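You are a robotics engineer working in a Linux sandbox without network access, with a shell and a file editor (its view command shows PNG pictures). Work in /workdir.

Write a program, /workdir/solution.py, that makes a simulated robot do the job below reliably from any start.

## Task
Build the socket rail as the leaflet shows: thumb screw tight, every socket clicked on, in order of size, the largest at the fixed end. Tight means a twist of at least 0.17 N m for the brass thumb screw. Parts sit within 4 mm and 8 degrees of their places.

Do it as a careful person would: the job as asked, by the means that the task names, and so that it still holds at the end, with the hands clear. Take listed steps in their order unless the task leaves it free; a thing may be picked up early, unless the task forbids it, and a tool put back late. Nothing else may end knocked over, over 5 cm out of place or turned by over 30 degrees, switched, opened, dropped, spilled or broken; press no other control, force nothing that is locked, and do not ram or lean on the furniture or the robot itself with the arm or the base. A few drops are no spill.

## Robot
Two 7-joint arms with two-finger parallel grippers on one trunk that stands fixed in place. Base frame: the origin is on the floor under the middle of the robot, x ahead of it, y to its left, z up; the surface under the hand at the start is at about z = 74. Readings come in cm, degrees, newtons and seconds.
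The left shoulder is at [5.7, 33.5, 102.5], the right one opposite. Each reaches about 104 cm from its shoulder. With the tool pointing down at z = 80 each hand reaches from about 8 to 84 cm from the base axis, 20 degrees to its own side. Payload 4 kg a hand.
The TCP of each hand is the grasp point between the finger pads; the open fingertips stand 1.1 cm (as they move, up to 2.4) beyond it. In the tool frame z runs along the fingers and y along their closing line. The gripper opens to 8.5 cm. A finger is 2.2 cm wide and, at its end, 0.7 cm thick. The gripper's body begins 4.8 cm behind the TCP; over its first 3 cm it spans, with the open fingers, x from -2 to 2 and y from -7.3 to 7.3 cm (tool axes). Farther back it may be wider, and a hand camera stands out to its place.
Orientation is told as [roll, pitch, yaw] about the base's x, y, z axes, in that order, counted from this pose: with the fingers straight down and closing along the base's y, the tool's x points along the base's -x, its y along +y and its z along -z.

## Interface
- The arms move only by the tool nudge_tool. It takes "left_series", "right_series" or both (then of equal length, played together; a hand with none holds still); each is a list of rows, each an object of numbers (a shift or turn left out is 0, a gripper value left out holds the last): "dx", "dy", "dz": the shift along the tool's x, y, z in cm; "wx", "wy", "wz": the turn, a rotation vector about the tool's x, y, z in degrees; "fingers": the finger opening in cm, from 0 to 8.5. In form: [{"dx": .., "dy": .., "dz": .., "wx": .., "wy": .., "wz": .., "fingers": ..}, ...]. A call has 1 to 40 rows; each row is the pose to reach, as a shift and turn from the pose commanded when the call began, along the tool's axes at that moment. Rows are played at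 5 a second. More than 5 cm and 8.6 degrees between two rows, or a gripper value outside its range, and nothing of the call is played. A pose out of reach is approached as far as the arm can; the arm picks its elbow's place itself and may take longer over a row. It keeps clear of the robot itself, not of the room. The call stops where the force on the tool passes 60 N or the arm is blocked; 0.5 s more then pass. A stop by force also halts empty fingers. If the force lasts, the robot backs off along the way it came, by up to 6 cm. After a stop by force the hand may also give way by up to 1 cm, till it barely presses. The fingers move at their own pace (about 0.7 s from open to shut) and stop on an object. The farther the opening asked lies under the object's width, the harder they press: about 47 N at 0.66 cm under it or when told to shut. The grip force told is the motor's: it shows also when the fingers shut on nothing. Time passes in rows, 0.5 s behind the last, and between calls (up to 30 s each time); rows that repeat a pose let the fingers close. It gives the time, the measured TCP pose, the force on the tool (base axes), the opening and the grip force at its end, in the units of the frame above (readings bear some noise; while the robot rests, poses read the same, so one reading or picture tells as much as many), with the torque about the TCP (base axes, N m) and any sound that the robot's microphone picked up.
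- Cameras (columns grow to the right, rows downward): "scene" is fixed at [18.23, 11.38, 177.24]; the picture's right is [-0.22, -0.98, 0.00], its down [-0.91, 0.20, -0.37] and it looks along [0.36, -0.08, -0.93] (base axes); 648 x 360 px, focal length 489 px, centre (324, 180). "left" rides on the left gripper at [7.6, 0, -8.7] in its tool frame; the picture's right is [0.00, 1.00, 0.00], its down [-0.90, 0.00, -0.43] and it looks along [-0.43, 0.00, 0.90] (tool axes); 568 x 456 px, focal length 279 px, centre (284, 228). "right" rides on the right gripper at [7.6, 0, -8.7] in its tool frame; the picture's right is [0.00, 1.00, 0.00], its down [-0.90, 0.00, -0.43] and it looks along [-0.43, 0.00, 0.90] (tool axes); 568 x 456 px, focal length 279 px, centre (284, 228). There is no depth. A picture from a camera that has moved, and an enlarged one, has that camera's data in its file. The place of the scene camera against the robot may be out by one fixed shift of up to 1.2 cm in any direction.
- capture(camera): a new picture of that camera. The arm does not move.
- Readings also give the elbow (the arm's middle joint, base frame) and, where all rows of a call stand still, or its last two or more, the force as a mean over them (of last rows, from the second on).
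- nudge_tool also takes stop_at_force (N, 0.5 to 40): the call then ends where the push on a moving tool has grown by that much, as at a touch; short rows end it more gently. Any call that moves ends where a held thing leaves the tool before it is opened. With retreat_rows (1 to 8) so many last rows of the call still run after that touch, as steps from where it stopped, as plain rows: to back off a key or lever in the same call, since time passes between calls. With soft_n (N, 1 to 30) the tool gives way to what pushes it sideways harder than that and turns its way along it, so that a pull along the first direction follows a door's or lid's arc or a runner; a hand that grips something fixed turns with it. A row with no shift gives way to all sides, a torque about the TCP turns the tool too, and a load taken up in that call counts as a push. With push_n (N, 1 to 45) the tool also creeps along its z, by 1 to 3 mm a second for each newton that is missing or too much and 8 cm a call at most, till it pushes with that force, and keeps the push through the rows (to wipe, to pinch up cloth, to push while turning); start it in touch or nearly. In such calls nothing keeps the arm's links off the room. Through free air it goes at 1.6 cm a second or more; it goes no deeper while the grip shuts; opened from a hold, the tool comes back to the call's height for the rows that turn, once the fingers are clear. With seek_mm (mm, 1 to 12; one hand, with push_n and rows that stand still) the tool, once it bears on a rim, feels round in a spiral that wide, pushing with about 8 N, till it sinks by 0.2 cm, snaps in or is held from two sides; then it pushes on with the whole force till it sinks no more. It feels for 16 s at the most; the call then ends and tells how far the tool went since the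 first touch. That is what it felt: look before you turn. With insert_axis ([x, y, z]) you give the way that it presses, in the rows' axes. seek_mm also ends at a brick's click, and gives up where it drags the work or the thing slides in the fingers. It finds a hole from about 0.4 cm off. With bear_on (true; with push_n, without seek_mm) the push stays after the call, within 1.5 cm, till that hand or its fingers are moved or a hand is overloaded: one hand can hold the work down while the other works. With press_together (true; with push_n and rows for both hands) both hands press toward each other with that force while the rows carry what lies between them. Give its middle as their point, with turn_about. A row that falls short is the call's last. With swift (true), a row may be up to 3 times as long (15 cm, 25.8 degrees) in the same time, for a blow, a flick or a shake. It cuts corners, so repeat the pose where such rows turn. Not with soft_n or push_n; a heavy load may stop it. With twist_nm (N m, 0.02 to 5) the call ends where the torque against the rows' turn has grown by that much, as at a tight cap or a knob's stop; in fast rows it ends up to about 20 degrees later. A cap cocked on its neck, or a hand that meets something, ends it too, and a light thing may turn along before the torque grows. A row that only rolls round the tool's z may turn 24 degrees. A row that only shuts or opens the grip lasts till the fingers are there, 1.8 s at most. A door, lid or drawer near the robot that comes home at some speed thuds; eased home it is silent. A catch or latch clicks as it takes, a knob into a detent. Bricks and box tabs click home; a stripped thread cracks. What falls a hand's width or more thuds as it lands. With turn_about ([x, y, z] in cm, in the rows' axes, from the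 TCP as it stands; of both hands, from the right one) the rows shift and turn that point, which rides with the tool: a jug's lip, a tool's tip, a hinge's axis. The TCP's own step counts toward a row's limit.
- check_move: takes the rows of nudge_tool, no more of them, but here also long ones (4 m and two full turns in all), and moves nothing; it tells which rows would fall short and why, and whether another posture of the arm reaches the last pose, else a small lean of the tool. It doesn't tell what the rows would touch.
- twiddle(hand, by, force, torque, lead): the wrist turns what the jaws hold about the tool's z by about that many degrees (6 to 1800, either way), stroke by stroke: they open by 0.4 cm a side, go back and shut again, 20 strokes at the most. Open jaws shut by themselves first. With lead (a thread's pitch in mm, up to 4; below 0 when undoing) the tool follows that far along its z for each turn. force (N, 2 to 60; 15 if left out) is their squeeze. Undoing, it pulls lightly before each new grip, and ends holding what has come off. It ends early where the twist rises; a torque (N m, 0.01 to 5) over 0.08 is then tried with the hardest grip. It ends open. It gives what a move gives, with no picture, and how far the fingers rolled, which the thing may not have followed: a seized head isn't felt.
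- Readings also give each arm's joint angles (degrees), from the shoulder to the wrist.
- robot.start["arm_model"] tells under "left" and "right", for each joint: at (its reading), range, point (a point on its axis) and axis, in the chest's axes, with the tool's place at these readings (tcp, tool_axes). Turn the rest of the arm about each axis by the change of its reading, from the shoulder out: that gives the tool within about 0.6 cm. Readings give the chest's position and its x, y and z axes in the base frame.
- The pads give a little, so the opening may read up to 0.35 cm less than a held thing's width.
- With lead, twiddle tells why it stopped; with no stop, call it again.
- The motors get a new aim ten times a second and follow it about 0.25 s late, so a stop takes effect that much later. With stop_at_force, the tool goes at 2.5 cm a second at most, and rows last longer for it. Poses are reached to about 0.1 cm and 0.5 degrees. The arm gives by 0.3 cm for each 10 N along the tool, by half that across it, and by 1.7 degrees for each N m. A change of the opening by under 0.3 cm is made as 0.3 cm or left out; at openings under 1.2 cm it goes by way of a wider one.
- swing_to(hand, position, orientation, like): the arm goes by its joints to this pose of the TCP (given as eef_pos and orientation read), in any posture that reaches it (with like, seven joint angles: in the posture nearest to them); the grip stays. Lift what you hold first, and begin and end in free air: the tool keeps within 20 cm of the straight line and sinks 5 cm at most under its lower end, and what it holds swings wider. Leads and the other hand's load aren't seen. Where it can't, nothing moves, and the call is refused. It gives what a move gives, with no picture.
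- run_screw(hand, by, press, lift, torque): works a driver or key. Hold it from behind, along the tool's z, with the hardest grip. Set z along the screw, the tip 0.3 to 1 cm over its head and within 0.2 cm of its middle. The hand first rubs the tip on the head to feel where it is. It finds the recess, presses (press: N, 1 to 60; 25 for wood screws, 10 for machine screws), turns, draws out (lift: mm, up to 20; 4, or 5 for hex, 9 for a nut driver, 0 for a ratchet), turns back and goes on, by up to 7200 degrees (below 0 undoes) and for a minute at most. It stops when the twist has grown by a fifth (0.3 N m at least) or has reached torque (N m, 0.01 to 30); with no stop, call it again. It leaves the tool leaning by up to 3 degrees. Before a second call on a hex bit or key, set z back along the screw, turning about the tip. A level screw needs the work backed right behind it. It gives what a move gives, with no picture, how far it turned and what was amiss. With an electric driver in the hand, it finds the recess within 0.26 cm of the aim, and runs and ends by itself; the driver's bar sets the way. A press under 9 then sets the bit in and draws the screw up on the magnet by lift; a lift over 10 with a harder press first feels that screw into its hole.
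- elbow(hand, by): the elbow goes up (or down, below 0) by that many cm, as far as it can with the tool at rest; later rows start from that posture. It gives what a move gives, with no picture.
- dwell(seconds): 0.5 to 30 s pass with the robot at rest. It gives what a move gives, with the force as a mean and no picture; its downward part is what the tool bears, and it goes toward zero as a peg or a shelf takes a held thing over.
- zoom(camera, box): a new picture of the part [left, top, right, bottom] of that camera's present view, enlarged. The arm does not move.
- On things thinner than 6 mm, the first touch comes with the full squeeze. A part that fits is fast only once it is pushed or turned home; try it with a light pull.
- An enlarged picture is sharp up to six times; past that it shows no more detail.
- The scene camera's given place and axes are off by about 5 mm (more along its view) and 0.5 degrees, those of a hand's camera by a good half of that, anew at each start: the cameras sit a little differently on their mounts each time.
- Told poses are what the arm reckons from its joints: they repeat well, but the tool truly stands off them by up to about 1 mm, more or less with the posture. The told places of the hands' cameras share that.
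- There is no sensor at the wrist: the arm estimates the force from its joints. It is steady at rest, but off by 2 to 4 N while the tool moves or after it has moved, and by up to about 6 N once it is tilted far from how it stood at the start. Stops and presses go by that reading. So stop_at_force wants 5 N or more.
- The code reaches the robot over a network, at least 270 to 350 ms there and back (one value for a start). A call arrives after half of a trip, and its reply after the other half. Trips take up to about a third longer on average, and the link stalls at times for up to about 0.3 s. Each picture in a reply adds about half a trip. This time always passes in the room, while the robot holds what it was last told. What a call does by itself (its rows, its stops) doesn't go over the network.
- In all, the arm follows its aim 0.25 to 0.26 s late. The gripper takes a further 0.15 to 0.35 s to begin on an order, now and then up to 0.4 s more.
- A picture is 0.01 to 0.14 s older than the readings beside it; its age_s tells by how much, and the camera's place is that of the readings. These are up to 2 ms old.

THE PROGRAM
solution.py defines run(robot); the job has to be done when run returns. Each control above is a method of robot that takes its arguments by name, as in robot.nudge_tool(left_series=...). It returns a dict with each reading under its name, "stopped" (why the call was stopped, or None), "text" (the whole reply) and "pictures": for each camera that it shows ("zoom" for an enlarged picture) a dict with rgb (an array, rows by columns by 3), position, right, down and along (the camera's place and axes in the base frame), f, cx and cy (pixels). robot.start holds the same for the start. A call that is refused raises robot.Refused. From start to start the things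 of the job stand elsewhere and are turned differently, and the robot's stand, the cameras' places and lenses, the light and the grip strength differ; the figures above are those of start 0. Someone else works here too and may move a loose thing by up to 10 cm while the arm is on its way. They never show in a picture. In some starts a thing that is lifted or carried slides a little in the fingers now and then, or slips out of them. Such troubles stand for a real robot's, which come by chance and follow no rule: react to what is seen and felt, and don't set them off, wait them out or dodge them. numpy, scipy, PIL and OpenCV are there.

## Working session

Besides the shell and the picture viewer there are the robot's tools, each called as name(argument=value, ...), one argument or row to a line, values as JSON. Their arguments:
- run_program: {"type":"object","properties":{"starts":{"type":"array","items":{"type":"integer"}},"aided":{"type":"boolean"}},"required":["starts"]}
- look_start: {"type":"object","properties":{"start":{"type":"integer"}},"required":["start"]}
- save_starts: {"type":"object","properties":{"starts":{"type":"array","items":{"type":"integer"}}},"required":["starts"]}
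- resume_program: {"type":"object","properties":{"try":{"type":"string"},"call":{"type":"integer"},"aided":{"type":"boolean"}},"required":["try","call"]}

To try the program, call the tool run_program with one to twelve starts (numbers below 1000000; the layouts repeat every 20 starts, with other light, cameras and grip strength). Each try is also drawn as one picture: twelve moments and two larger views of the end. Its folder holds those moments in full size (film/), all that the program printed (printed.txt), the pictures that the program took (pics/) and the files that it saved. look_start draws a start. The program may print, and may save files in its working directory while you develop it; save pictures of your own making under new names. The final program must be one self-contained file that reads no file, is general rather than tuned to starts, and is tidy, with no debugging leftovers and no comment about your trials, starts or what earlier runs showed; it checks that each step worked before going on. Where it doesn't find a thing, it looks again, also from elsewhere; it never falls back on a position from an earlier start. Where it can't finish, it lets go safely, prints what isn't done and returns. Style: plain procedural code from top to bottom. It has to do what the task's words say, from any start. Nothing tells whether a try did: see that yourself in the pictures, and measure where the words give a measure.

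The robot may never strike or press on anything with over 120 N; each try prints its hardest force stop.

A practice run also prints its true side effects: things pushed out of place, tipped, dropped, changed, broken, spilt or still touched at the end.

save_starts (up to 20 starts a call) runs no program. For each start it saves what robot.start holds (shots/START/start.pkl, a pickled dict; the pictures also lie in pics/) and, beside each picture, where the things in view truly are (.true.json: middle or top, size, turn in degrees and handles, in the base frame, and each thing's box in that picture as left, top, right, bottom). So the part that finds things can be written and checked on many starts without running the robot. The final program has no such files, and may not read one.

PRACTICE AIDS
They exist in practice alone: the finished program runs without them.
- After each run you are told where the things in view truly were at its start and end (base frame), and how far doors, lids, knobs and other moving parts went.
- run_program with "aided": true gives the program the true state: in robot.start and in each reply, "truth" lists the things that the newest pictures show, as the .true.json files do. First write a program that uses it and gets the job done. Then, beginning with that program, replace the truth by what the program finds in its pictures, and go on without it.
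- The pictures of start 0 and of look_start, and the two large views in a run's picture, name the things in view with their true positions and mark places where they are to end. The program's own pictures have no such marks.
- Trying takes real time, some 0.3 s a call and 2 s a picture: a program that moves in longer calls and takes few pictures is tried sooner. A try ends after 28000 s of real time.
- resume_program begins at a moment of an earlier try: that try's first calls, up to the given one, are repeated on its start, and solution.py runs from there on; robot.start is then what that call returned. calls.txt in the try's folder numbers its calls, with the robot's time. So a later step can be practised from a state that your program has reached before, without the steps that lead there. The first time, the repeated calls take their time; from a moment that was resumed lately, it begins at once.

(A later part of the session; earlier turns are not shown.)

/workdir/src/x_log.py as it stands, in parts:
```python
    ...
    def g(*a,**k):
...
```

```bash
cd /workdir; cat src/p08*.py src/p09*.py
```

```text
# ---------------------------------------------------------------- looking

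def calibrate_camera(hand):
    set_fingers(hand, 8.5)
    for x, y, yaw in ((30, 22, 45), (33, 14, 90), (32, 28, 135)):
        go(hand, np.array([x, SIDE[hand] * y, BOARD_HEIGHT + 15]), pointing_down(SIDE[hand] * yaw))
        p, Q = tool(hand)
        pads = calibrate([close_view(hand, p + Q @ [0, side * 4.6, -0.5], 2.4) for side in (1, -1)])
        if pads['match'] > 0.65:
            world['pads'][hand] = pads
            return
    raise Setback(f'the {hand} camera does not show its fingers clearly')


def survey_views(stations):
    views = []
    for hand in HANDS:
        make_way_for(hand)
        set_fingers(hand, 8.5)
        for x, y, yaw in stations:
            go(hand, np.array([x, SIDE[hand] * y, BOARD_HEIGHT + 31]), pointing_down(SIDE[hand] * yaw))
            views.append(wide_view(hand))
    return views


NEAR_STATIONS = ((48, 30, 90), (62, 30, 90), (62, 8, 90), (46, 8, 90))
FAR_STATIONS = ((30, 12, 90), (38, 30, 180), (50, 5, 180), (55, 12, 30), (58, 33, 30))


def look_from_around(hand, place, radius, count=3):
    make_way_for(hand)
    set_fingers(hand, 8.5)
    views = []
    for p, Q, q in vantage_points(hand, place, count):
        travel(hand, p, Q, q)
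        views.append(close_view(hand, place, radius))
    return views


def hand_for(place):
    return 'left' if place[1] > 0 else 'right'


def still_there(part, views):
    """Whether the views show a part where the map has it."""
    in_front = [[piece for other in world['mounted'] for piece in pieces_of(other)
                 if distance(middle(other), view['eye']) < distance(middle(part), view['eye'])] for view in views]
    views = [dict(view, clear=view['clear'] * ~silhouette(view, pieces, 0.1)) for view, pieces in zip(views, in_front)]
    seen = fit(views, dict(part, colour=None), NARROWING[2:], held=(0.01, 0.01, 0.01, 1e3, 1e3, 1e3, 1e4), slack=0.01)
    return seen['match'] > 0.55 or (part['kind'] == 'socket' and np.mean([covered(view, part) for view in views]) > 0.75)


def look_at(place):
    """Brings the map up to date around a place."""
    views = look_from_around(hand_for(place), place, 8)
    found = [part if part['kind'] == 'lump' else sharpen(part) for part in find_parts(views, place, 7, True)]
    found = [part for part in found if distance(middle(part)[:2], place[:2]) < (4.5 if part['kind'] == 'lump' else 6)]
    kept = []
    for old in world['parts']:
        if not any(alike(old, new) and 'lump' != new['kind'] for new in found):
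            if distance(middle(old)[:2], place[:2]) > 4.5 or (old['kind'] != 'lump' and still_there(old, views)):
                kept.append(old)
    world['parts'] = [new for new in found if not any(alike(old, new) for old in kept)] + kept


def alike(a, b):
    """Whether two entries of the map stand for the same thing."""
    rough = 'lump' in (a['kind'], b['kind'])
    return a['colour'] == b['colour'] and distance(middle(a)[:2], middle(b)[:2]) < (2.6 if rough else 1.5)


def survey(views):
    """Maps the whole bench roughly; what is known closely stays if it still shows."""
    lumps = find_parts(views, placed(world['rail'], [14, -5, 0]), 65, False)
    known = [part for part in world['parts'] if part['kind'] != 'lump' and any(alike(part, lump) for lump in lumps)]
    world['parts'] = known + [lump for lump in lumps if not any(alike(part, lump) for part in known)]


def missing():
    return Counter(STEPS) - Counter(part['name'] for part in world['parts'] + world['mounted'])


def take_stock():
    """Looks at one lump after the other, then all over the bench, until every part is known."""
    for stations in (None, NEAR_STATIONS, FAR_STATIONS + NEAR_STATIONS):
        if stations:
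            views = survey_views(stations)
            if stations is not NEAR_STATIONS:
                world['parts'] = []
            survey(views)
        place, tried = np.array([60, -60, 0]), []
        while missing():
            lumps = [part for part in world['parts'] if part['kind'] == 'lump'
                     and sum(distance(part['p'], other) < 3 for other in tried) < 2]
            if not lumps:
                break
            place = min(lumps, key=lambda lump: distance(lump['p'], place) + 100 * (lump['volume'] < 5))['p']
            tried.append(place)
            look_at(place)
        else:
            world['parts'] = [part for part in world['parts'] if part['kind'] != 'lump']
            return


def locate_rail():
    """Finds the rail and the lumps in wide pictures, then measures the rail's two ends closely."""
    for stations in (NEAR_STATIONS, FAR_STATIONS + NEAR_STATIONS):
        views = survey_views(stations)
        world['rail'] = find_rail(views)
        if world['rail']:
            break
    else:
        raise Setback('the rail is not to be seen')
    survey(views)
    ends = placed(world['rail'], [[RAIL_LENGTH - 1, 0, 1], [0, 0, 1]])
    views = look_from_around('left', ends[0], 5, 2) + look_from_around('right', ends[1], 5, 3)
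    world['rail'] = fit(views, world['rail'], [0.3, 0.25, 0.2, 0.15, 0.1, 0.08, 0.06], held=LEVEL, slack=0.03)


def refit(hand, part, hidden_by=()):
    """A part as one close picture shows it, given that it rests where it was thought to; None if it doesn't."""
    view = close_view(hand, middle(part), 4)
    view['clear'] *= ~silhouette(view, [piece for other in hidden_by for piece in pieces_of(other)], 0.1)
    held = (0.01, 0.01, 0.3, 1e3, 1e3, 0.01 if part['kind'] != 'socket' else 1e3, 1e4)
    ways = [(None, 0.45)] if part['kind'] == 'screw' else [(part['colour'], 0.45), (None, 0.55)]
    if part['kind'] == 'socket' and covered(view, part) > 0.6:
        ways.append((None, 0.3))
    for colour, least in ways:
        seen = fit([view], dict(part, colour=colour), NARROWING, held=held, slack=0.001)
        if seen['match'] > least and distance(middle(seen), middle(part)) < 0.6:
            return dict(seen, colour=part['colour'])


def refit_held(hand):
    """Measures anew how the held part sits in the fingers."""
    held = world['held']
    view = close_view(hand, middle(carried(held, *tool(hand))), 3.5)
    p, Q = view['tool']
    border_map(view, held['colour'])
    view = dict(view, eye=(view['eye'] - p) @ Q, axes=view['axes'] @ Q)
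    shifted, turned = (0.002, 1, 0.002, 10, 10, 10, 1e4), (0.002, 1, 0.002, 1, 0.002, 1, 1e4)
    colour = None if held['kind'] == 'screw' else held['colour']
    tries = []
    for degrees in (0, -7, 7, -15, 15, -26, 26):
        swung = carried(relative(held, middle(held), np.eye(3)), middle(held), turn(Y, degrees))
        for start in (swung, fit([view], swung, [1.0, 0.7, 0.5, 0.4, 0.3, 0.2], True, shifted, 0.001)):
            for freedom in (shifted, turned):
                seen = fit([view], dict(start, colour=colour), NARROWING[1:], held=freedom, slack=0.001)
                tries.append((seen['match'] - 0.04 * (angle(seen['Q'][:, 2], held['Q'][:, 2]) > 0.5), seen))
    match, seen = max(tries, key=lambda t: t[0])
    if match < 0.45:
        raise Setback(f'the {held["name"]} does not sit in the fingers as it should')
    world['held'] = dict(seen, colour=held['colour'])


# ---------------------------------------------------------------- choosing grips
# A hold is a part in the tool's axes. A goal tells where and how tilted a part may be set down.

HOVER, LEANS = 6.5, (-47, 68)
PAD_SPOTS = ((0, 1.3), (0, 0.9), (0.4, 0.9), (-0.4, 0.9), (0, 0.5), (0.3, 0.5), (-0.3, 0.5), (0.6, 0.5), (-0.6, 0.5))
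ALL_ROUND = [turn(Z, a) @ Y for a in range(0, 180, 15)]


def grips_of(part):
    """Where a part can be pinched by its faces: spot and closing axis in its own axes, width, and a penalty."""
    grips = {'clip': [(1.85, Y, 1.24, 0), (1.85, X, 1.24, 0.3), (0.9, X, 3.8, 2), (1.0, Y, 2.8, 2)],
             'stop': [(1.85, Y, 2.4, 0), (1.85, X, 2.2, 0.3), (0.9, X, 2.7, 1.5), (1.0, Y, 2.8, 2)],
             'screw': [(3.8, y, 2.44, 0) for y in ALL_ROUND] + [(1.4, y, 0.58, 2) for y in ALL_ROUND] + [(2.2, Z, 4.4, 3)],
             'socket': [(2.3, y, 2 * SOCKET_RADIUS * part['wide'], 0) for y in ALL_ROUND] + [(1.9, Z, 3.8, 3)]}
    return [(height * Z, *rest) for height, *rest in grips[part['kind']]]


def rough_grips(part):
    """Pinches of a part as a whole, from any side."""
    corners, centre = np.vstack(pieces_of(part)), middle(part)
    grips = []
    for axis in (turn(Z, a) @ turn(X, b) @ Y for a in range(0, 180, 15) for b in (-25, 0, 25)):
        low, high = np.sort((corners - centre) @ axis)[[0, -1]]
        spot = np.linalg.solve(stretched(part), centre + axis * (low + high) / 2 - part['p'])
        grips.append((spot, axis @ part['Q'], high - low, high - low))
    return grips


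def tool_for(hold, part):
    """The tool's pose at which what it holds has the part's pose."""
    Q = part['Q'] @ hold['Q'].T
    return part['p'] - Q @ hold['p'], Q


def way_out(Q):
    """The steepest direction in which the fingers can slide off a part."""
    y = Q[..., 1]
    return unit(Z - y * y[..., 2:])


def strain(Q, leans=LEANS):
    """How awkward the tool's attitude is near the bench."""
    lean, slope = np.degrees(np.arctan2(Q[2, 0], -Q[2, 2])), np.degrees(np.arcsin(np.clip(Q[2, 1], -1, 1)))
    if not leans[0] < lean < leans[1] or abs(slope) > 42:
        return np.inf
    return (lean / (60 if lean > 0 else 40)) ** 2 + (slope / 20) ** 2


def attitude_for(Q, tilt, now):
    """The easiest attitude of the tool that gives a part, held with the axes Q, a tilt; with None, the present one."""
    if tilt is None:
        return now
    if abs(Q[1, 2]) > 0.9:
        return pointing_down(0, 0 if tilt == 90 else 180)
    upright = np.degrees(np.arctan2(Q[0, 2], -Q[2, 2]))
    return min(pointing_down(0, upright + tilt), pointing_down(0, upright - tilt), key=strain)


@lru_cache
def gripper_points(opening):
    """Points on the fingers, and on the rest of the hand."""
    pieces = gripper_pieces(opening)
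    return surface_points(pieces[:3] + pieces[5:8], 0.45), surface_points(pieces[3:5] + pieces[8:] + WRIST_PIECES, 1.2)


def has_room(p, Q, openings, maps):
    """For each pose, whether fingers and hand clear the bench there and on the way out."""
    good = np.ones(len(p), bool)
    for rise, opening in [(0, w) for w in openings] + [(r, openings[-1]) for r in (1.5, 3)] + [(HOVER, 8.5)]:
        for points, heights, least in zip(gripper_points(opening), maps, (0.12, 0.5)):
            if good.any():
                at = p[good] + rise * way_out(Q[good])
                good[good] = clearance(heights, posed(points, at, Q[good])).min(1) > least
    return good


def clears_part(part, p, Q, width, opening):
    """Whether the fingers come to their place without touching the part."""
    points = [gripper_points(width + 0.3)[0] @ Q.T + p]
    points += [gripper_points(opening)[0] @ Q.T + p + rise * way_out(Q) for rise in (0, 0.7, 1.5, 2.5)]
    points = (np.vstack(points) - part['p']) @ np.linalg.inv(stretched(part)).T
    return depth_in(part['shape']['planes'], points[np.linalg.norm(points - 2 * Z, axis=1) < 3.5]).max(initial=-1) < -0.08


def hover_postures(hand, p, Q, heights):
    """The postures over the poses, and whether both pose and posture can be had."""
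    q, good = reachable(hand, p + HOVER * way_out(Q), Q, heights)
    if good.any():
        lower, usable = inverse(hand, p[good], Q[good], q[good])
        good[good] = usable & (lower[:, 3] > 22) & (np.abs(lower[:, 5]) > 10) & (arm_room(hand, lower, heights) > 1)
    return q, good


def placement(hand, hold, goal, maps, q_from):
    """The tool's pose that sets the held part down at the goal, and the posture over it; None if there is none."""
    attitude = attitude_for(hold['Q'], goal['tilt'], forward(hand, q_from)[1][0])
    Q = turn(np.outer(goal['yaws'], Z)) @ attitude
    if 'along' in goal:
        Q = Q[np.abs(Q @ hold['Q'][:, 0] @ goal['along']) > 0.9]
    if strain(attitude, goal.get('leans', LEANS)) > 9 or not len(Q) or not len(goal['spots']):
        return None
    foot = Q @ middle(hold)
    foot[:, 2] = (Q @ np.vstack(pieces_of(hold)).T)[:, 2].min(1)
    for spot in goal['spots']:
        p = spot - foot
        good = has_room(p, Q, (hold['width'], hold['opening']), maps)
        if goal['tilt'] == 90 and good.any():
            again = np.array([pointing_down(heading(z), 60) for z in Q @ hold['Q'][:, 2]])
            at = spot + 1.5 * Z - 1.2 * again[:, :, 2]
            good &= has_room(at, again, (4.5,), maps) & hover_postures(goal['next'], at, again, maps[1])[1]
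        if good.any():
            q, usable = hover_postures(hand, p[good], Q[good], maps[1])
            if usable.any():
                best = (np.abs(q - q_from) @ [1, 1, 2, 1, 1, 1, 0.3] + 1e4 * ~usable).argmin()
                return p[good][best], Q[good][best], q[best]


def maps_without(part):
    return height_map(0.2, without=part), height_map(0.9, without=part)


def plan_grip(hand, part, goal):
    """The best hold by which the hand can take a part and set it down at the goal; None if there is none."""
    maps, roomy = maps_without(part), height_map(0.55, without=part)
    ways = []
    for spot, axis, width, penalty in goal.get('grips') or grips_of(part):
        downward = np.cross(axis, np.cross(axis, Z + 1e-6 * X))
        for z in turn(np.outer(range(0, 360, 15), axis)) @ downward:
            for Q in (part['Q'] @ frame(z, axis), part['Q'] @ frame(z, -axis)):
                if strain(Q) < 9:
                    there = strain(attitude_for(Q.T @ part['Q'], goal['tilt'], Q), goal.get('leans', LEANS))
                    if there < 9:
                        ways.append((penalty + there + strain(Q), placed(part, spot), Q, width))
    if not ways:
        return None
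    axes = np.array([way[2] for way in ways])
    q, good = hover_postures(hand, np.array([way[1] for way in ways]) - 1.5 * axes[:, :, 2], axes, maps[1])
    options = []
    for k in np.flatnonzero(good):
        cost, centre, Q, width = ways[k]
        cost += abs(q[k, 6]) / 400 + abs(q[k, 2]) / 100
        for shift, depth in goal.get('pad spots', PAD_SPOTS):
            p = centre - Q @ [shift, 0, fingertip(width) - depth]
            for opening, penalty in ((width + 1.3, 0), (width + 0.6, 0.8)):
                cramped = clearance(roomy, gripper_points(opening)[0][::3] @ Q.T + p).min() < 0.12
                options.append((cost + penalty + 0.8 * abs(shift) - 0.7 * depth + 0.6 * cramped, k, p, opening))
    rejected = set()
    for cost, k, p, opening in sorted(options, key=lambda option: option[0]):
        _, _, Q, width = ways[k]
        if k in rejected or not has_room(p[None], Q[None], (width, opening), maps)[0]:
            continue
        if clears_part(part, p, Q, width, opening):
            hold = dict(relative(part, p, Q), hand=hand, width=width, opening=opening, posture=q[k], cost=cost,
                        rough=goal['tilt'] is None)
            if placement(hand, hold, goal, maps, q[k]):
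                return hold
            rejected.add(k)


def free_ground(hand, part, tilt):
    """The goal of setting a part down nearby, on level ground with nothing near that the hand reaches with ease."""
    heights = height_map(0, without=part)[::5, ::5]
    level = cv2.dilate(heights, disc(10)) - cv2.erode(heights, disc(6)) < 0.05
    rows, columns = np.nonzero(level)
    points = np.c_[columns / 2, rows / 2 - 100, heights[level]]
    reach = np.linalg.norm(points[:, :2] - world['arms'][hand]['point'][1, :2], axis=1)
    on_table = (points - world['rail']['p']) @ world['rail']['Q']
    points = points[((on_table > TABLE.min(0) + 18) & (on_table < TABLE.max(0) - 18))[:, :2].all(1)
                    & (points[:, 0] > 37) & (reach < 62) & (points[:, 2] < world['rail']['p'][2] + 0.1)]
    spots = []
    while len(points) and len(spots) < 12:
        spots.append(points[np.linalg.norm(points - middle(part), axis=1).argmin()])
        points = points[np.linalg.norm(points - spots[-1], axis=1) > 7]
    return {'spots': spots, 'yaws': range(0, 360, 30), 'tilt': tilt, 'next': hand,
            'grips': rough_grips(part) if tilt is None else None}
```

```bash
cd /workdir; cat src/p10*.py src/p11*.py src/p12*.py; cat src/x_log.py
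```

```text
# ---------------------------------------------------------------- taking and setting down

def forget(part):
    world['parts'] = [other for other in world['parts'] if other is not part]


def grasp(part, hold):
    """Closes the fingers on a part, having seen that it is still there. Returns the hold as it came out."""
    hand = hold['hand']
    world['place'] = middle(part)
    p, Q = tool_for(hold, part)
    make_way_for(hand)
    set_fingers(hand, 8.5)
    travel(hand, p + HOVER * way_out(Q), Q, hold['posture'])
    seen = refit(hand, part)
    if not seen:
        raise Setback(f'the {part["name"]} is not where it was')
    p, Q = tool_for(hold, seen)
    set_fingers(hand, hold['opening'])
    nudge(hand, p + 3 * way_out(Q), Q, stop_at_force=8)
    nudge(hand, p, Q, stop_at_force=8)
    if distance(tool(hand)[0], p) > 0.3:
        raise Setback(f'something is in the way of the fingers at the {part["name"]}')
    width = set_fingers(hand, 0)
    tolerance = hold['width'] - 0.4 if hold.get('rough') else 0.07 if part['kind'] == 'socket' else 0.2
    if abs(width - hold['width'] + 0.04 * max(0, hold['width'] - 2.6)) > tolerance:
        raise Setback(f'the fingers closed to {width} cm on the {part["name"]}')
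    shift = (p - tool(hand)[0]) @ Q * [1, 0, 1]
    return dict(hold, p=hold['p'] + shift, width=width)


def take(part, hold):
    world['held'] = grasp(part, hold)
    forget(part)
    p, Q = tool(hold['hand'])
    nudge(hold['hand'], p + 3.5 * way_out(Q), step=1.0)


def let_go(hand, opening, rise=HOVER):
    """Opens the fingers and draws them off upward."""
    world['held'] = None
    set_fingers(hand, opening)
    p, Q = tool(hand)
    nudge(hand, p + rise * way_out(Q), stop_at_force=20)


def carry_to(goal):
    """Brings the held part over its goal. Returns the tool's pose at the goal."""
    hold = world['held']
    hand = hold['hand']
    found = placement(hand, hold, goal, maps_without(None), reading(hand, 'joint angles'))
    if not found:
        raise Setback(f'there is no room to set the {hold["name"]} down')
    p, Q, q = found
    travel(hand, p + 5 * way_out(Q), Q, q)
    return p, Q


def set_down(goal):
    """Sets the held part down by touch and enters it in the map."""
    hold = world['held']
    hand = hold['hand']
    p, Q = carry_to(goal)
    part = carried(hold, p, Q)
    world['place'] = middle(part)
    nudge(hand, p + 1.0 * Z, Q, stop_at_force=8)
    touch_down(hand, p, Q)
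    if tool(hand)[0][2] > p[2] + 0.9:
        raise Setback(f'something is in the way of the {hold["name"]}')
    world['parts'].insert(0, dict(part, Q=frame(Z, part['Q'][:, 1])) if goal['tilt'] == 0 else part)
    let_go(hand, hold['opening'])
    if goal['tilt'] != 0:
        look_at(middle(part))


def move(part, goal, hands):
    """Takes a part to a goal with the first hand that can; tells whether one could."""
    for hand in hands:
        hold = plan_grip(hand, part, goal)
        if hold:
            take(part, hold)
            set_down(goal)
            return True
    return False


def move_aside(part, hand):
    """Takes a part to free ground within the hand's reach, upright if that can be done in one go."""
    tilts = {'socket': (0, 90), 'screw': (90,)}.get(part['kind'], (0, 15, 30, 90))
    hands = sorted(HANDS, key=lambda other: other != hand_for(middle(part)))
    return any(move(part, free_ground(hand, part, tilt), hands) for tilt in tilts + (None,))


def make_handy(part, hand):
    """Moves a part to where it is easier to take, or else one of the parts that hem it in."""
    others = [other for other in world['parts'] if other['kind'] != 'lump' and distance(middle(other), middle(part)) < 9]
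    for other in sorted(others, key=lambda other: distance(middle(other), middle(part))):
        if move_aside(other, hand if other is part else hand_for(middle(other))):
            return
    raise Setback(f'there is no way to take the {part["name"]}')


def loose(name):
    parts = [part for part in world['parts'] if part['name'] == name]
    if not parts:
        raise Setback(f'the {name} is not to be found')
    return parts


def fetch(name, hand, goal):
    """Takes a part in a hold that suits the goal, standing it up or bringing it nearer first where that is needed."""
    for _ in range(6):
        plans = [(part, plan_grip(hand, part, goal)) for part in loose(name)]
        part, hold = min(plans, key=lambda plan: plan[1]['cost'] if plan[1] else 100 + tilt_of(plan[0]))
        if hold:
            return take(part, hold)
        make_handy(part, hand)
    raise Setback(f'the {name} does not come to lie well')


# ---------------------------------------------------------------- the steps of the leaflet

def in_rail_axes(part):
    return relative(part, world['rail']['p'], world['rail']['Q'])


def on_track(part):
    """Whether a clip or the stop stands lengthwise on the loading block or in the slot."""
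    local = in_rail_axes(part)
    x, y, z = local['p']
    return (part['kind'] in ('clip', 'stop') and -5.5 < x < RAIL_LENGTH and abs(y) < 0.7 and abs(z - RAIL_FLOOR) < 0.3
            and tilt_of(part) < 6 and abs(local['Q'][0, 0]) > 0.94)


def clear_rail(spared):
    """Takes whatever lies loose on the rail or on its loading block away."""
    for part in list(world['parts']):
        x, y, _ = np.vstack(pieces_of(in_rail_axes(part))).T
        if part['kind'] != 'lump' and not spared(part) and ((-7 < x) & (x < RAIL_LENGTH + 2) & (abs(y) < 2.3)).any():
            if any(part is other for other in world['parts']):
                make_handy(part, hand_for(part['p']))


def confirm(hand, part):
    """Enters a loose part as mounted if it shows where the map has it."""
    set_fingers(hand, 8.5)
    seen = refit(hand, part)
    if not seen or distance(seen['p'], part['p']) > 0.3:
        raise Setback(f'the {part["name"]} does not show at its place')
    forget(part)
    world['mounted'].append(seen)


def slide(hand, part, x, overrun):
    """Slides a part that is on the track to the place x along the rail."""
    rail = world['rail']
    along = rail['Q'][:, 0]
    width = 1.24 if part['kind'] == 'clip' else 2.4
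    Q = pointing_down(heading(along) + 180 * (hand == 'right'))
    part.update(shape=SHAPES[part['kind'] + ' top'], Q=frame(Z, part['Q'][:, 1] * np.sign(part['Q'][:, 0] @ along)))
    p, Q = part['p'] + (1.35 + fingertip(width)) * Z, part['Q'] @ rail['Q'].T @ Q
    q, good = hover_postures(hand, p[None], Q[None], height_map(0.9))
    if not good[0]:
        raise Setback(f'the {hand} hand does not reach the {part["name"]}')
    hold = grasp(part, dict(relative(part, p, Q), hand=hand, width=width, opening=width + 1.3, posture=q[0]))
    level = carried(hold, *tool(hand))['p'][2] - rail['p'][2]
    start = in_rail_axes(part)['p'][0]
    for station in [start] + [s for s in (2.5, 12, 22) if start < s < x - 2] + [x + overrun]:
        p, Q = tool_for(hold, dict(part, p=placed(rail, [station, 0, level]), Q=rail['Q']))
        if nudge(hand, p, Q, stop_at_force=15)['stopped']:
            break
    reached = in_rail_axes(carried(hold, *tool(hand)))['p'][0]
    if not overrun and abs(reached - x) < 0.4:
        settle(hand, p, Q)
    part.update(p=placed(rail, [reached, 0, RAIL_FLOOR]), Q=rail['Q'])
    world['place'] = middle(part)
    let_go(hand, width + 1.0)
    if abs(reached - x) > 0.3:
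        raise Setback(f'the {part["name"]} stuck {x - reached:.1f} cm before its place')


def mount_runner(name):
    """Sets a clip or the stop on the loading block and slides it to its place."""
    rail = world['rail']
    along = rail['Q'][:, 0]
    clear_rail(lambda part: part['name'] == name and on_track(part))
    if not any(map(on_track, loose(name))):
        goal = {'spots': [placed(rail, [-3.1, 0, RAIL_FLOOR])], 'tilt': 0, 'along': along,
                'yaws': heading(along) + np.arange(0, 360, 90)}
        fetch(name, 'right', goal)
        set_down(goal)
    part = max(filter(on_track, loose(name)), key=lambda part: part['p'] @ along)
    place = RAIL_LENGTH - CLIP_LENGTH * (len(world['mounted']) + 0.5) if name == 'clip' else THREAD_AT
    shoulder = world['arms']['right']['point'][1]
    farthest = max(x for x in range(35) if distance(placed(rail, x * X)[:2], shoulder[:2]) < 68)
    hand = 'right' if place < farthest else 'left'
    if hand == 'left' and in_rail_axes(part)['p'][0] < farthest - 6:
        slide('right', part, farthest - 3, 0)
    slide(hand, part, place, 0.25 * (name == 'clip'))
    confirm(hand, part)


def mount_screw(name):
    """Drops the thumb screw through the stop into the thread, and turns it tight."""
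    hand, stop = 'right', world['mounted'][-1]
    floor = stop['p']

    def in_stop(part):
        return part['name'] == name and distance(part['p'], floor) < 0.8 and tilt_of(part) < 12

    clear_rail(in_stop)
    if not any(map(in_stop, loose(name))):
        goal = {'spots': [floor], 'tilt': 0, 'yaws': range(0, 360, 15), 'leans': (-47, 5)}
        fetch(name, hand, goal)
        p, Q = carry_to(goal)
        screw = carried(world['held'], p, Q)
        world['place'] = middle(screw)
        refit_held(hand)
        axis = carried(world['held'], *tool(hand))['Q'][:, 2]
        upright = turn(unit(np.cross(axis, Z)), angle(axis, Z)) @ tool(hand)[1]
        p = floor + (HEIGHTS['stop'] + 0.3) * Z - upright @ world['held']['p']
        nudge(hand, p + Z, upright, stop_at_force=10)
        settle(hand, p, upright)
        play(hand, np.zeros((3, 6)), push_n=8, seek_mm=4, insert_axis=(-Z @ upright).tolist())
        screw = carried(world['held'], *tool(hand))
        if not in_stop(screw):
            raise Setback('the screw did not go into the stop')
        world['parts'].insert(0, dict(screw, p=floor, Q=np.eye(3)))
        let_go(hand, 4.0)
    screw = next(filter(in_stop, loose(name)))
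    Q = pointing_down(heading(world['rail']['Q'][:, 0]) + 180)
    p = screw['p'] + (3.25 + fingertip(2.44)) * Z
    q, good = hover_postures(hand, p[None], Q[None], height_map(0.9))
    if not good[0]:
        raise Setback('the hand does not reach the screw')
    grasp(screw, dict(relative(screw, p, Q), hand=hand, width=2.44, opening=3.8, posture=q[0]))
    tight = 0
    for _ in range(6):
        reply = command('twiddle', hand=hand, by=900, force=20, torque=0.3, lead=1)
        tight = tight + 1 if 'torque asked for' in reply['text'] else 0
        if tight == 2:
            break
    let_go(hand, 4.0)
    if tight < 2:
        raise Setback('the screw does not come tight')
    screw.update(p=floor - THREAD_DEPTH * Z, Q=np.eye(3))
    confirm(hand, screw)


def set_on_stud(hand, index, yaw):
    """Lowers the held socket on its stud, turns it until the square drops in, and lets it go."""
    for force in (8, 12, 16):
        clip = world['mounted'][index]
        Q = pointing_down(yaw)
        over = placed(clip, (PLATE_TOP + 5) * Z) - Q @ world['held']['p']
        go(hand, over - 3.0 * Q[:, 0], Q)
        clip = world['mounted'][index] = refit(hand, clip, world['mounted'][10:] + [carried(world['held'], *tool(hand))]) or clip
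        seat = placed(clip, PLATE_TOP * Z)
        nudge(hand, over + 5 * world['rail']['Q'][:, 1], Q)
        refit_held(hand)
        hold = world['held']
        if angle(hold['Q'][:, 2], -Z) > 12:
            raise Setback(f'the {hold["name"]} has turned in the fingers')
        socket = dict(hold, p=seat + 1.7 * Z, Q=frame(Z, pointing_down(yaw - 40) @ hold['Q'][:, 1]))
        p, Q = tool_for(hold, socket)
        nudge(hand, p + 3.3 * Z, Q)
        nudge(hand, p, Q, stop_at_force=10)
        settle(hand, p, Q)
        world['clicked'] = False
        nudge(hand, p - 1.2 * Z, Q, step=0.3, stop_at_force=6)
        first = None
        for degrees in [0] + [6] * 16:
            twist(hand, force, degrees, hold['p'])
            height = tool(hand)[0][2] - p[2] + 1.7
            first = height if first is None else first
            if height < max(0.8, min(first, 1.9) - 0.22):
                twist(hand, 8, degrees / 4, hold['p'])
                socket = carried(hold, *tool(hand))
                world['parts'].insert(0, dict(socket, p=np.r_[socket['p'][:2], seat[2]], Q=np.eye(3)))
                nudge(hand, tool(hand)[0] + 0.25 * Z)
                return let_go(hand, hold['width'] + 0.6, 3.5)
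        nudge(hand, tool(hand)[0] + 4 * Z)
    raise Setback(f'the {world["held"]["name"]} does not drop over its stud')


def press_rim(hand, socket, yaw):
    """Presses a socket that stands on its stud down with the fingertips, harder and harder till it clicks."""
    opening = 2 * SOCKET_RADIUS * socket['wide'] - 1.15
    top, Q = socket['p'] + (HEIGHTS['socket'] + fingertip(opening)) * Z, pointing_down(yaw)
    set_fingers(hand, opening)
    nudge(hand, top + 1.7 * Z, Q, stop_at_force=10)
    settle(hand, top + 1.7 * Z, Q)
    nudge(hand, top, Q, step=0.3, stop_at_force=8)
    for force, wiggle in [(force, 0.15) for force in range(10, 50, 5)] + [(45, 0.25), (45, 0.35)]:
        if world['clicked'] or tool(hand)[0][2] < top[2] - 0.6:
            break
        press(hand, force, wiggle)
    nudge(hand, top + 6 * Z, Q)


def mount_socket(name):
    """Sets a socket on its stud and presses it down until it clicks."""
    index = len(world['mounted']) - 10
    seat = placed(world['mounted'][index], PLATE_TOP * Z)
    hand = 'left' if seat[1] > -6 else 'right'
    yaw = heading(world['rail']['Q'][:, 0]) + 180 * (hand == 'right')

    def on_stud(part):
        return part['name'] == name and distance(part['p'], seat) < 0.9 and tilt_of(part) < 8

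    clear_rail(on_stud)
    socket = loose(name)[0]
    if world['clicked'] and on_stud(socket):
        forget(socket)
        return world['mounted'].append(socket)
    fetch(name, hand, {'spots': [seat], 'tilt': 0, 'yaws': [yaw], 'leans': (-5, 5), 'pad spots': [(0, 0.5)],
                       'grips': [(2.9 * Z, y, SOCKET_WIDTHS[index], 0) for y in ALL_ROUND]})
    world['place'] = seat + 2 * Z
    set_on_stud(hand, index, yaw)
    socket = loose(name)[0]
    press_rim(hand, socket, yaw)
    if not world['clicked']:
        raise Setback(f'the {name} did not click home')
    confirm(hand, socket)


# ---------------------------------------------------------------- the job

def make_safe():
    """Sets down what is held and draws the working hand up from the bench."""
    if world['held']:
        hand = world['held']['hand']
        try:
            nudge(hand, tool(hand)[0] + 4 * Z, stop_at_force=20)
            part = carried(world['held'], *tool(hand))
            set_down(free_ground(hand, part, 0 if tilt_of(part) < 45 and part['kind'] != 'screw' else 90))
        except Setback:
            if world['held']:
                nudge(hand, tool(hand)[0] - 15 * Z, stop_at_force=9)
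            world['held'] = None
    for hand in HANDS:
        if tool(hand)[0][2] < BOARD_HEIGHT + 9:
            let_go(hand, reading(hand, 'grip_width') + 0.8)


def attempt(name):
    """Tries a step of the leaflet until it is done or keeps failing; tells whether it is done."""
    mount = {'clip': mount_runner, 'stop': mount_runner, 'screw': mount_screw}.get(name, mount_socket)
    world.update(refused=[], clicked=False)
    setbacks = []
    while len(setbacks) < 12 and max(Counter(setbacks).values(), default=0) < 5:
        try:
            if setbacks:
                make_safe()
                look_at(world['place'])
            if setbacks or all(part['name'] != name for part in world['parts']):
                take_stock()
            mount(name)
            return True
        except Setback as setback:
            setbacks.append(str(setback))
            print(f'{name}: {setback}')
    return False


def run(robot):
    world.clear()
    world.update(robot=robot, reading=robot.start, rail=None, parts=[], mounted=[], held=None, refused=[], clicked=False,
                 arms={hand: make_arm(robot.start, hand) for hand in HANDS},
                 pads={hand: {'p': np.zeros(3), 'Q': np.eye(3)} for hand in HANDS})
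    world['parked'] = {hand: reading(hand, 'joint angles') for hand in HANDS}
    try:
        for hand in HANDS:
            make_way_for(hand)
            calibrate_camera(hand)
        locate_rail()
        world['place'] = world['rail']['p']
        for name in STEPS:
            if not attempt(name):
                break
        make_safe()
        for hand in HANDS:
            make_way_for(hand)
    except Setback as setback:
        print(setback)
    left = STEPS[len(world['mounted']):]
    print('Not mounted: ' + ', '.join(left) if left else 'The socket rail is built.')


import pickle as _pk, time as _tm, traceback as _tb
np.set_printoptions(precision=2,suppress=True,linewidth=170)
_LOG=[]; _NOTES=[]; _TXT=[]; _DEPTH=[0]
def _say(*a): _TXT.append(' '*_DEPTH[0]+' '.join(map(str,a)))
def _light(p):
    if isinstance(p,dict): return {k:_light(v) for k,v in p.items() if k not in('views','rgb','soft','maps','clear') and (k!='shape' or p.get('kind')=='lump')}|({'shape_name':next((n for n in SHAPES if SHAPES[n] is p['shape']),None)} if 'shape' in p else {})
    if isinstance(p,(list,tuple)): return [_light(x) for x in p]
    if callable(p): return None
    return p
def _state(): return _light({k:v for k,v in world.items() if k in('rail','parts','mounted','held','parked','pads','place')})|{'reading':{k:x for k,x in world['reading'].items() if k not in('pictures','text','truth','arm_model')}}
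def _d(x):
    if isinstance(x,dict) and 'kind' in x: return f"<{x['name']} {middle(x)} t{angle(x['Q'][:,2],Z):.0f} m{x.get('match',0):.2f}/{x.get('detail',0):.2f}"+(f" {x['hand']} w{x['width']:.2f} o{x['opening']:.1f} c{x.get('cost',0):.1f}" if 'hand' in x else '')+'>'
    if isinstance(x,dict): return '{tilt %s}'%x['tilt'] if 'tilt' in x else '{}'
    if isinstance(x,np.ndarray) and x.ndim==2: return 'Q'
    if isinstance(x,(list,tuple)): return '['+' '.join(map(_d,x[:3]))+']'
    return '' if callable(x) else str(x)
_mv=make_view
def make_view(hand,picture):
    v=_mv(hand,picture)
    pic=dict(picture); pic['rgb']=cv2.imencode('.jpg',picture['rgb'][...,::-1],[1,96,cv2.IMWRITE_JPEG_SAMPLING_FACTOR,cv2.IMWRITE_JPEG_SAMPLING_FACTOR_444])[1]
    v['n']=len(_LOG); _say('view',v['n'])
    _LOG.append(dict(hand=hand,pic=pic,r={k:x for k,x in world['reading'].items() if k not in('pictures','text','truth','arm_model')},pads={k:world['pads'][hand][k] for k in 'pQ'}))
    return v
_WALL={}; _cmd=command; _N=[0]
def command(name,**k):
    _N[0]+=1; t0=_tm.time(); s0=world['reading']['time']
    try: return _cmd(name,**k)
    except Setback as e:
        _say(f'#{_N[0]} SETBACK',e,{a:np.round(b,1) for a,b in k.items() if a in('position','like')},*[reading(h,'joint angles') for h in HANDS]); raise
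    finally:
        key=name+('+push' if 'push_n' in k else ''); _WALL[key]=_WALL.get(key,0)+np.array([1,_tm.time()-t0,world['reading']['time']-s0])
        r=world['reading']; h=k.get('hand') or ('left' if 'left_series' in k else 'right')
        if name not in('zoom','capture') and (name!='swing_to' or r.get('stopped') or 'heard' in r['text']):
            ex=[l[:110] for l in r['text'].split('\n') if any(w in l for w in('heard','stopped','rolled','went since'))]
            _say(f'#{_N[0]}',name[:5],h[0],{a:b for a,b in k.items() if a in('stop_at_force','push_n','seek_mm')} or '',reading(h,'eef_pos'),reading(h,'orientation'),'F',reading(h,'ft_force'),'Mz',reading(h,'moment')[2],'w',reading(h,'grip_width'),*ex)
def _wrap(name):
    f=globals()[name]
    def g(*a,**k):
        _say(f'> {name} #{_N[0]}',*map(_d,a)); _DEPTH[0]+=1; rec=dict(f=name,a=_light(a) if name!='survey' else None,v0=len(_LOG),n=_N[0],state=_state()); _NOTES.append(rec); t=_tm.process_time()
        try:
            r=f(*a,**k); rec['r']=_light(r); rec['after']=_state()
            if name=='refit_held': _say('= held',_d(world['held']),world['held']['p'],'axis',world['held']['Q'][:,2],'was',rec['state']['held']['p'],rec['state']['held']['Q'][:,2])
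            elif name=='look_at': _say('=',*[_d(p) for p in world['parts'] if distance(middle(p)[:2],a[0][:2])<6])
            elif name=='locate_rail': _say('= rail',world['rail']['p'],heading(world['rail']['Q'][:,0]),world['rail']['match'],world['rail']['give'])
            elif name=='refit': _say('=',_d(r),r and r['p']-a[1]['p'])
            elif name in('plan_grip',): _say('=',_d(r),'%.1fs'%(_tm.process_time()-t))
            return r
        except Setback as e: rec['e']=str(e); _say('!!',e); raise
        finally: _DEPTH[0]-=1; rec['v1']=len(_LOG)
    globals()[name]=g
for _n in 'look_at survey take_stock locate_rail refit refit_held plan_grip grasp set_down make_handy slide mount_runner mount_screw mount_socket set_on_stud make_safe confirm press_rim'.split(): _wrap(_n)
_run=run
def run(robot):
    try: _run(robot)
    except Exception: print(_tb.format_exc()[-900:])
    finally:
        _pk.dump(dict(views=_LOG,notes=_NOTES),open('log.pkl','wb')); open('trace.txt','w').write('\n'.join(_TXT)+'\n')
        print('calls',_N[0],'views',len(_LOG),'cpu',round(_tm.process_time()),{k:v.round().tolist() for k,v in _WALL.items()})
```

```bash
cd /workdir; mkdir -p bak/src_e; cp src/*.py bak/src_e/; cat src/p[0-9]*.py > /tmp/final.py; python3 - <<'E'
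import ast,re,builtins,collections
src=open('/tmp/final.py').read(); t=ast.parse(src)
defs=set()
for n in t.body:
    if isinstance(n,(ast.FunctionDef,ast.ClassDef)): defs.add(n.name)
    elif isinstance(n,ast.Assign):
        for x in ast.walk(n):
            if isinstance(x,ast.Name) and isinstance(x.ctx,ast.Store): defs.add(x.id)
    elif isinstance(n,(ast.Import,ast.ImportFrom)):
        for a in n.names: defs.add(a.asname or a.name)
loads=collections.Counter(x.id for x in ast.walk(t) if isinstance(x,ast.Name) and isinstance(x.ctx,ast.Load))
print('unused',[d for d in defs if not loads[d]])
glob={n.name for n in t.body if isinstance(n,ast.FunctionDef)}
for f in ast.walk(t):
    if isinstance(f,ast.FunctionDef):
        st={x.id for x in ast.walk(f) if isinstance(x,ast.Name) and isinstance(x.ctx,ast.Store)}|{a.arg for g in ast.walk(f) if isinstance(g,(ast.FunctionDef,ast.Lambda)) for a in g.args.args}
        ld={x.id for x in ast.walk(f) if isinstance(x,ast.Name) and isinstance(x.ctx,ast.Load)}
        u=st-ld-{'_'}
        if u: print(f.name,'unused local',u)
        if st&glob: print(f.name,'shadows',st&glob)
        und=ld-st-defs-set(dir(builtins))-{g.name for g in ast.walk(f) if isinstance(g,ast.FunctionDef)}
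        if und: print(f.name,'undefined',und)
for i,l in enumerate(src.split('\n')):
    if len(l)>120: print(i+1,len(l),l)
for k in set(re.findall(r"'([a-z ]+)'\]",src))|set(re.findall(r"\b([a-z]+)=",src)):
    if len(re.findall(r"\b%s\b"%k,src))<2: print('key once',k)
print(len(src.split('\n')))
E
grep -n "give\|detail" src/p*.py; python3 -c "import numpy; print(numpy.__version__, issubclass(numpy.linalg.LinAlgError, ValueError))"; cat ed.py
```

```text
unused ['run']
lathe undefined {'profile'}
command undefined {'refusal', 'arguments'}
play undefined {'options'}
nudge undefined {'options'}
on_bench undefined {'pieces'}
height_map shadows {'loose'}
vantage_points shadows {'distance'}
attempt undefined {'setback'}
run undefined {'setback'}
in_stop undefined {'floor', 'name'}
on_stud undefined {'seat', 'name'}
497 123         coolness /= np.percentile(coolness[plain & (view['clear'] > 0) & (brightness(view) > 0.7) & (coolness < 1.15)], 80)
630 126     tries = [dict(pads, p=shift) for shift in block(np.linspace(-0.9, 0.9, 4), (-0.45, 0, 0.45), np.linspace(-1.35, 1.35, 7))]
646 122     count, labels = cv2.connectedComponents(cv2.morphologyEx(np.uint8(blue > 0.5 * seen + 0.1), cv2.MORPH_CLOSE, disc(4)))
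660 121     rail = {'p': centre + along * start - 1.1 * Z, 'Q': turn(Z, heading(along)), 'colour': None, 'shape': SHAPES['rail']}
702 127     shown = [view for view in views if sample(view['clear'], project(view, seed + block((-1, 1), (-1, 1), (0,)))[0]).min() > 0]
749 122     ground = np.stack(np.meshgrid(centre[0] + span, centre[1] + span, world['rail']['p'][2:], indexing='ij'), -1)[:, :, 0]
790 129         starts = sorted((fit(views, start, [0.4, 0.3, 0.25, 0.2], held=held) for start in starts), key=lambda t: -t['match'])[:8]
927 130         k = next((j for j in range(len(stations) - 1, k + 1, -1) if can_swing(hand, now, stations[j][2], points, heights)), k + 1)
1021 121     return seen['match'] > 0.55 or (part['kind'] == 'socket' and np.mean([covered(view, part) for view in views]) > 0.75)
1139 123              'screw': [(3.8, y, 2.44, 0) for y in ALL_ROUND] + [(1.4, y, 0.58, 2) for y in ALL_ROUND] + [(2.2, Z, 4.4, 3)],
1208 122     return depth_in(part['shape']['planes'], points[np.linalg.norm(points - 2 * Z, axis=1) < 3.5]).max(initial=-1) < -0.08
1399 121     others = [other for other in world['parts'] if other['kind'] != 'lump' and distance(middle(other), middle(part)) < 9]
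1560 129         clip = world['mounted'][index] = refit(hand, clip, world['mounted'][10:] + [carried(world['held'], *tool(hand))]) or clip
1671 121     world.update(robot=robot, reading=robot.start, rail=None, parts=[], mounted=[], held=None, refused=[], clicked=False,
key once chest axes
key once fx
key once connectivity
key once chest position
key once fy
key once seconds
key once interpolation
key once indexing
key once lead
1691
src/p01_geom.py:59:    """Axes with the given z, and y as near to the given one as can be."""
src/p02_shapes.py:110:    """A part that is given in the axes p, Q, in the base frame."""
src/p05_fit.py:69:    held tells how firmly shift, turn and width are to stay; each view may give by about slack.
src/p05_fit.py:70:    The result's 'match' is the share of the outline that was found, 'detail' that of the inner edges.
src/p05_fit.py:96:                    wide=part.get('wide', 1) + step[6], give=moved[7:],
src/p05_fit.py:97:                    match=np.mean(outer) if outer else 0.0, detail=np.mean(inner) if inner else 0.0)
src/p08_look.py:121:    """A part as one close picture shows it, given that it rests where it was thought to; None if it doesn't."""
src/p09_plan.py:50:    """The easiest attitude of the tool that gives a part, held with the axes Q, a tilt; with None, the present one."""
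2.3.5 True
def sub(f,a,b):
    import glob
    f=glob.glob(f'/workdir/src/{f}*')[0]
    s=open(f).read(); assert s.count(a)==1,(f,a,s.count(a)); open(f,'w').write(s.replace(a,b))
def redef(f,name,text):
    import glob,re
    f=glob.glob(f'/workdir/src/{f}*')[0]
    s=open(f).read(); m=re.search(r'^def '+name+r'\(.*?(?=^\S|\Z)',s,re.S|re.M); 
    i=s.index('def '+name+'(') if s.startswith('def '+name+'(') else s.index('\ndef '+name+'(')+1
    m=re.compile(r'\n(?=\S)').search(s,i); j=m.end() if m else len(s)
    open(f,'w').write(s[:i]+(text.strip('\n')+'\n\n\n' if text else '')+s[j:])
```

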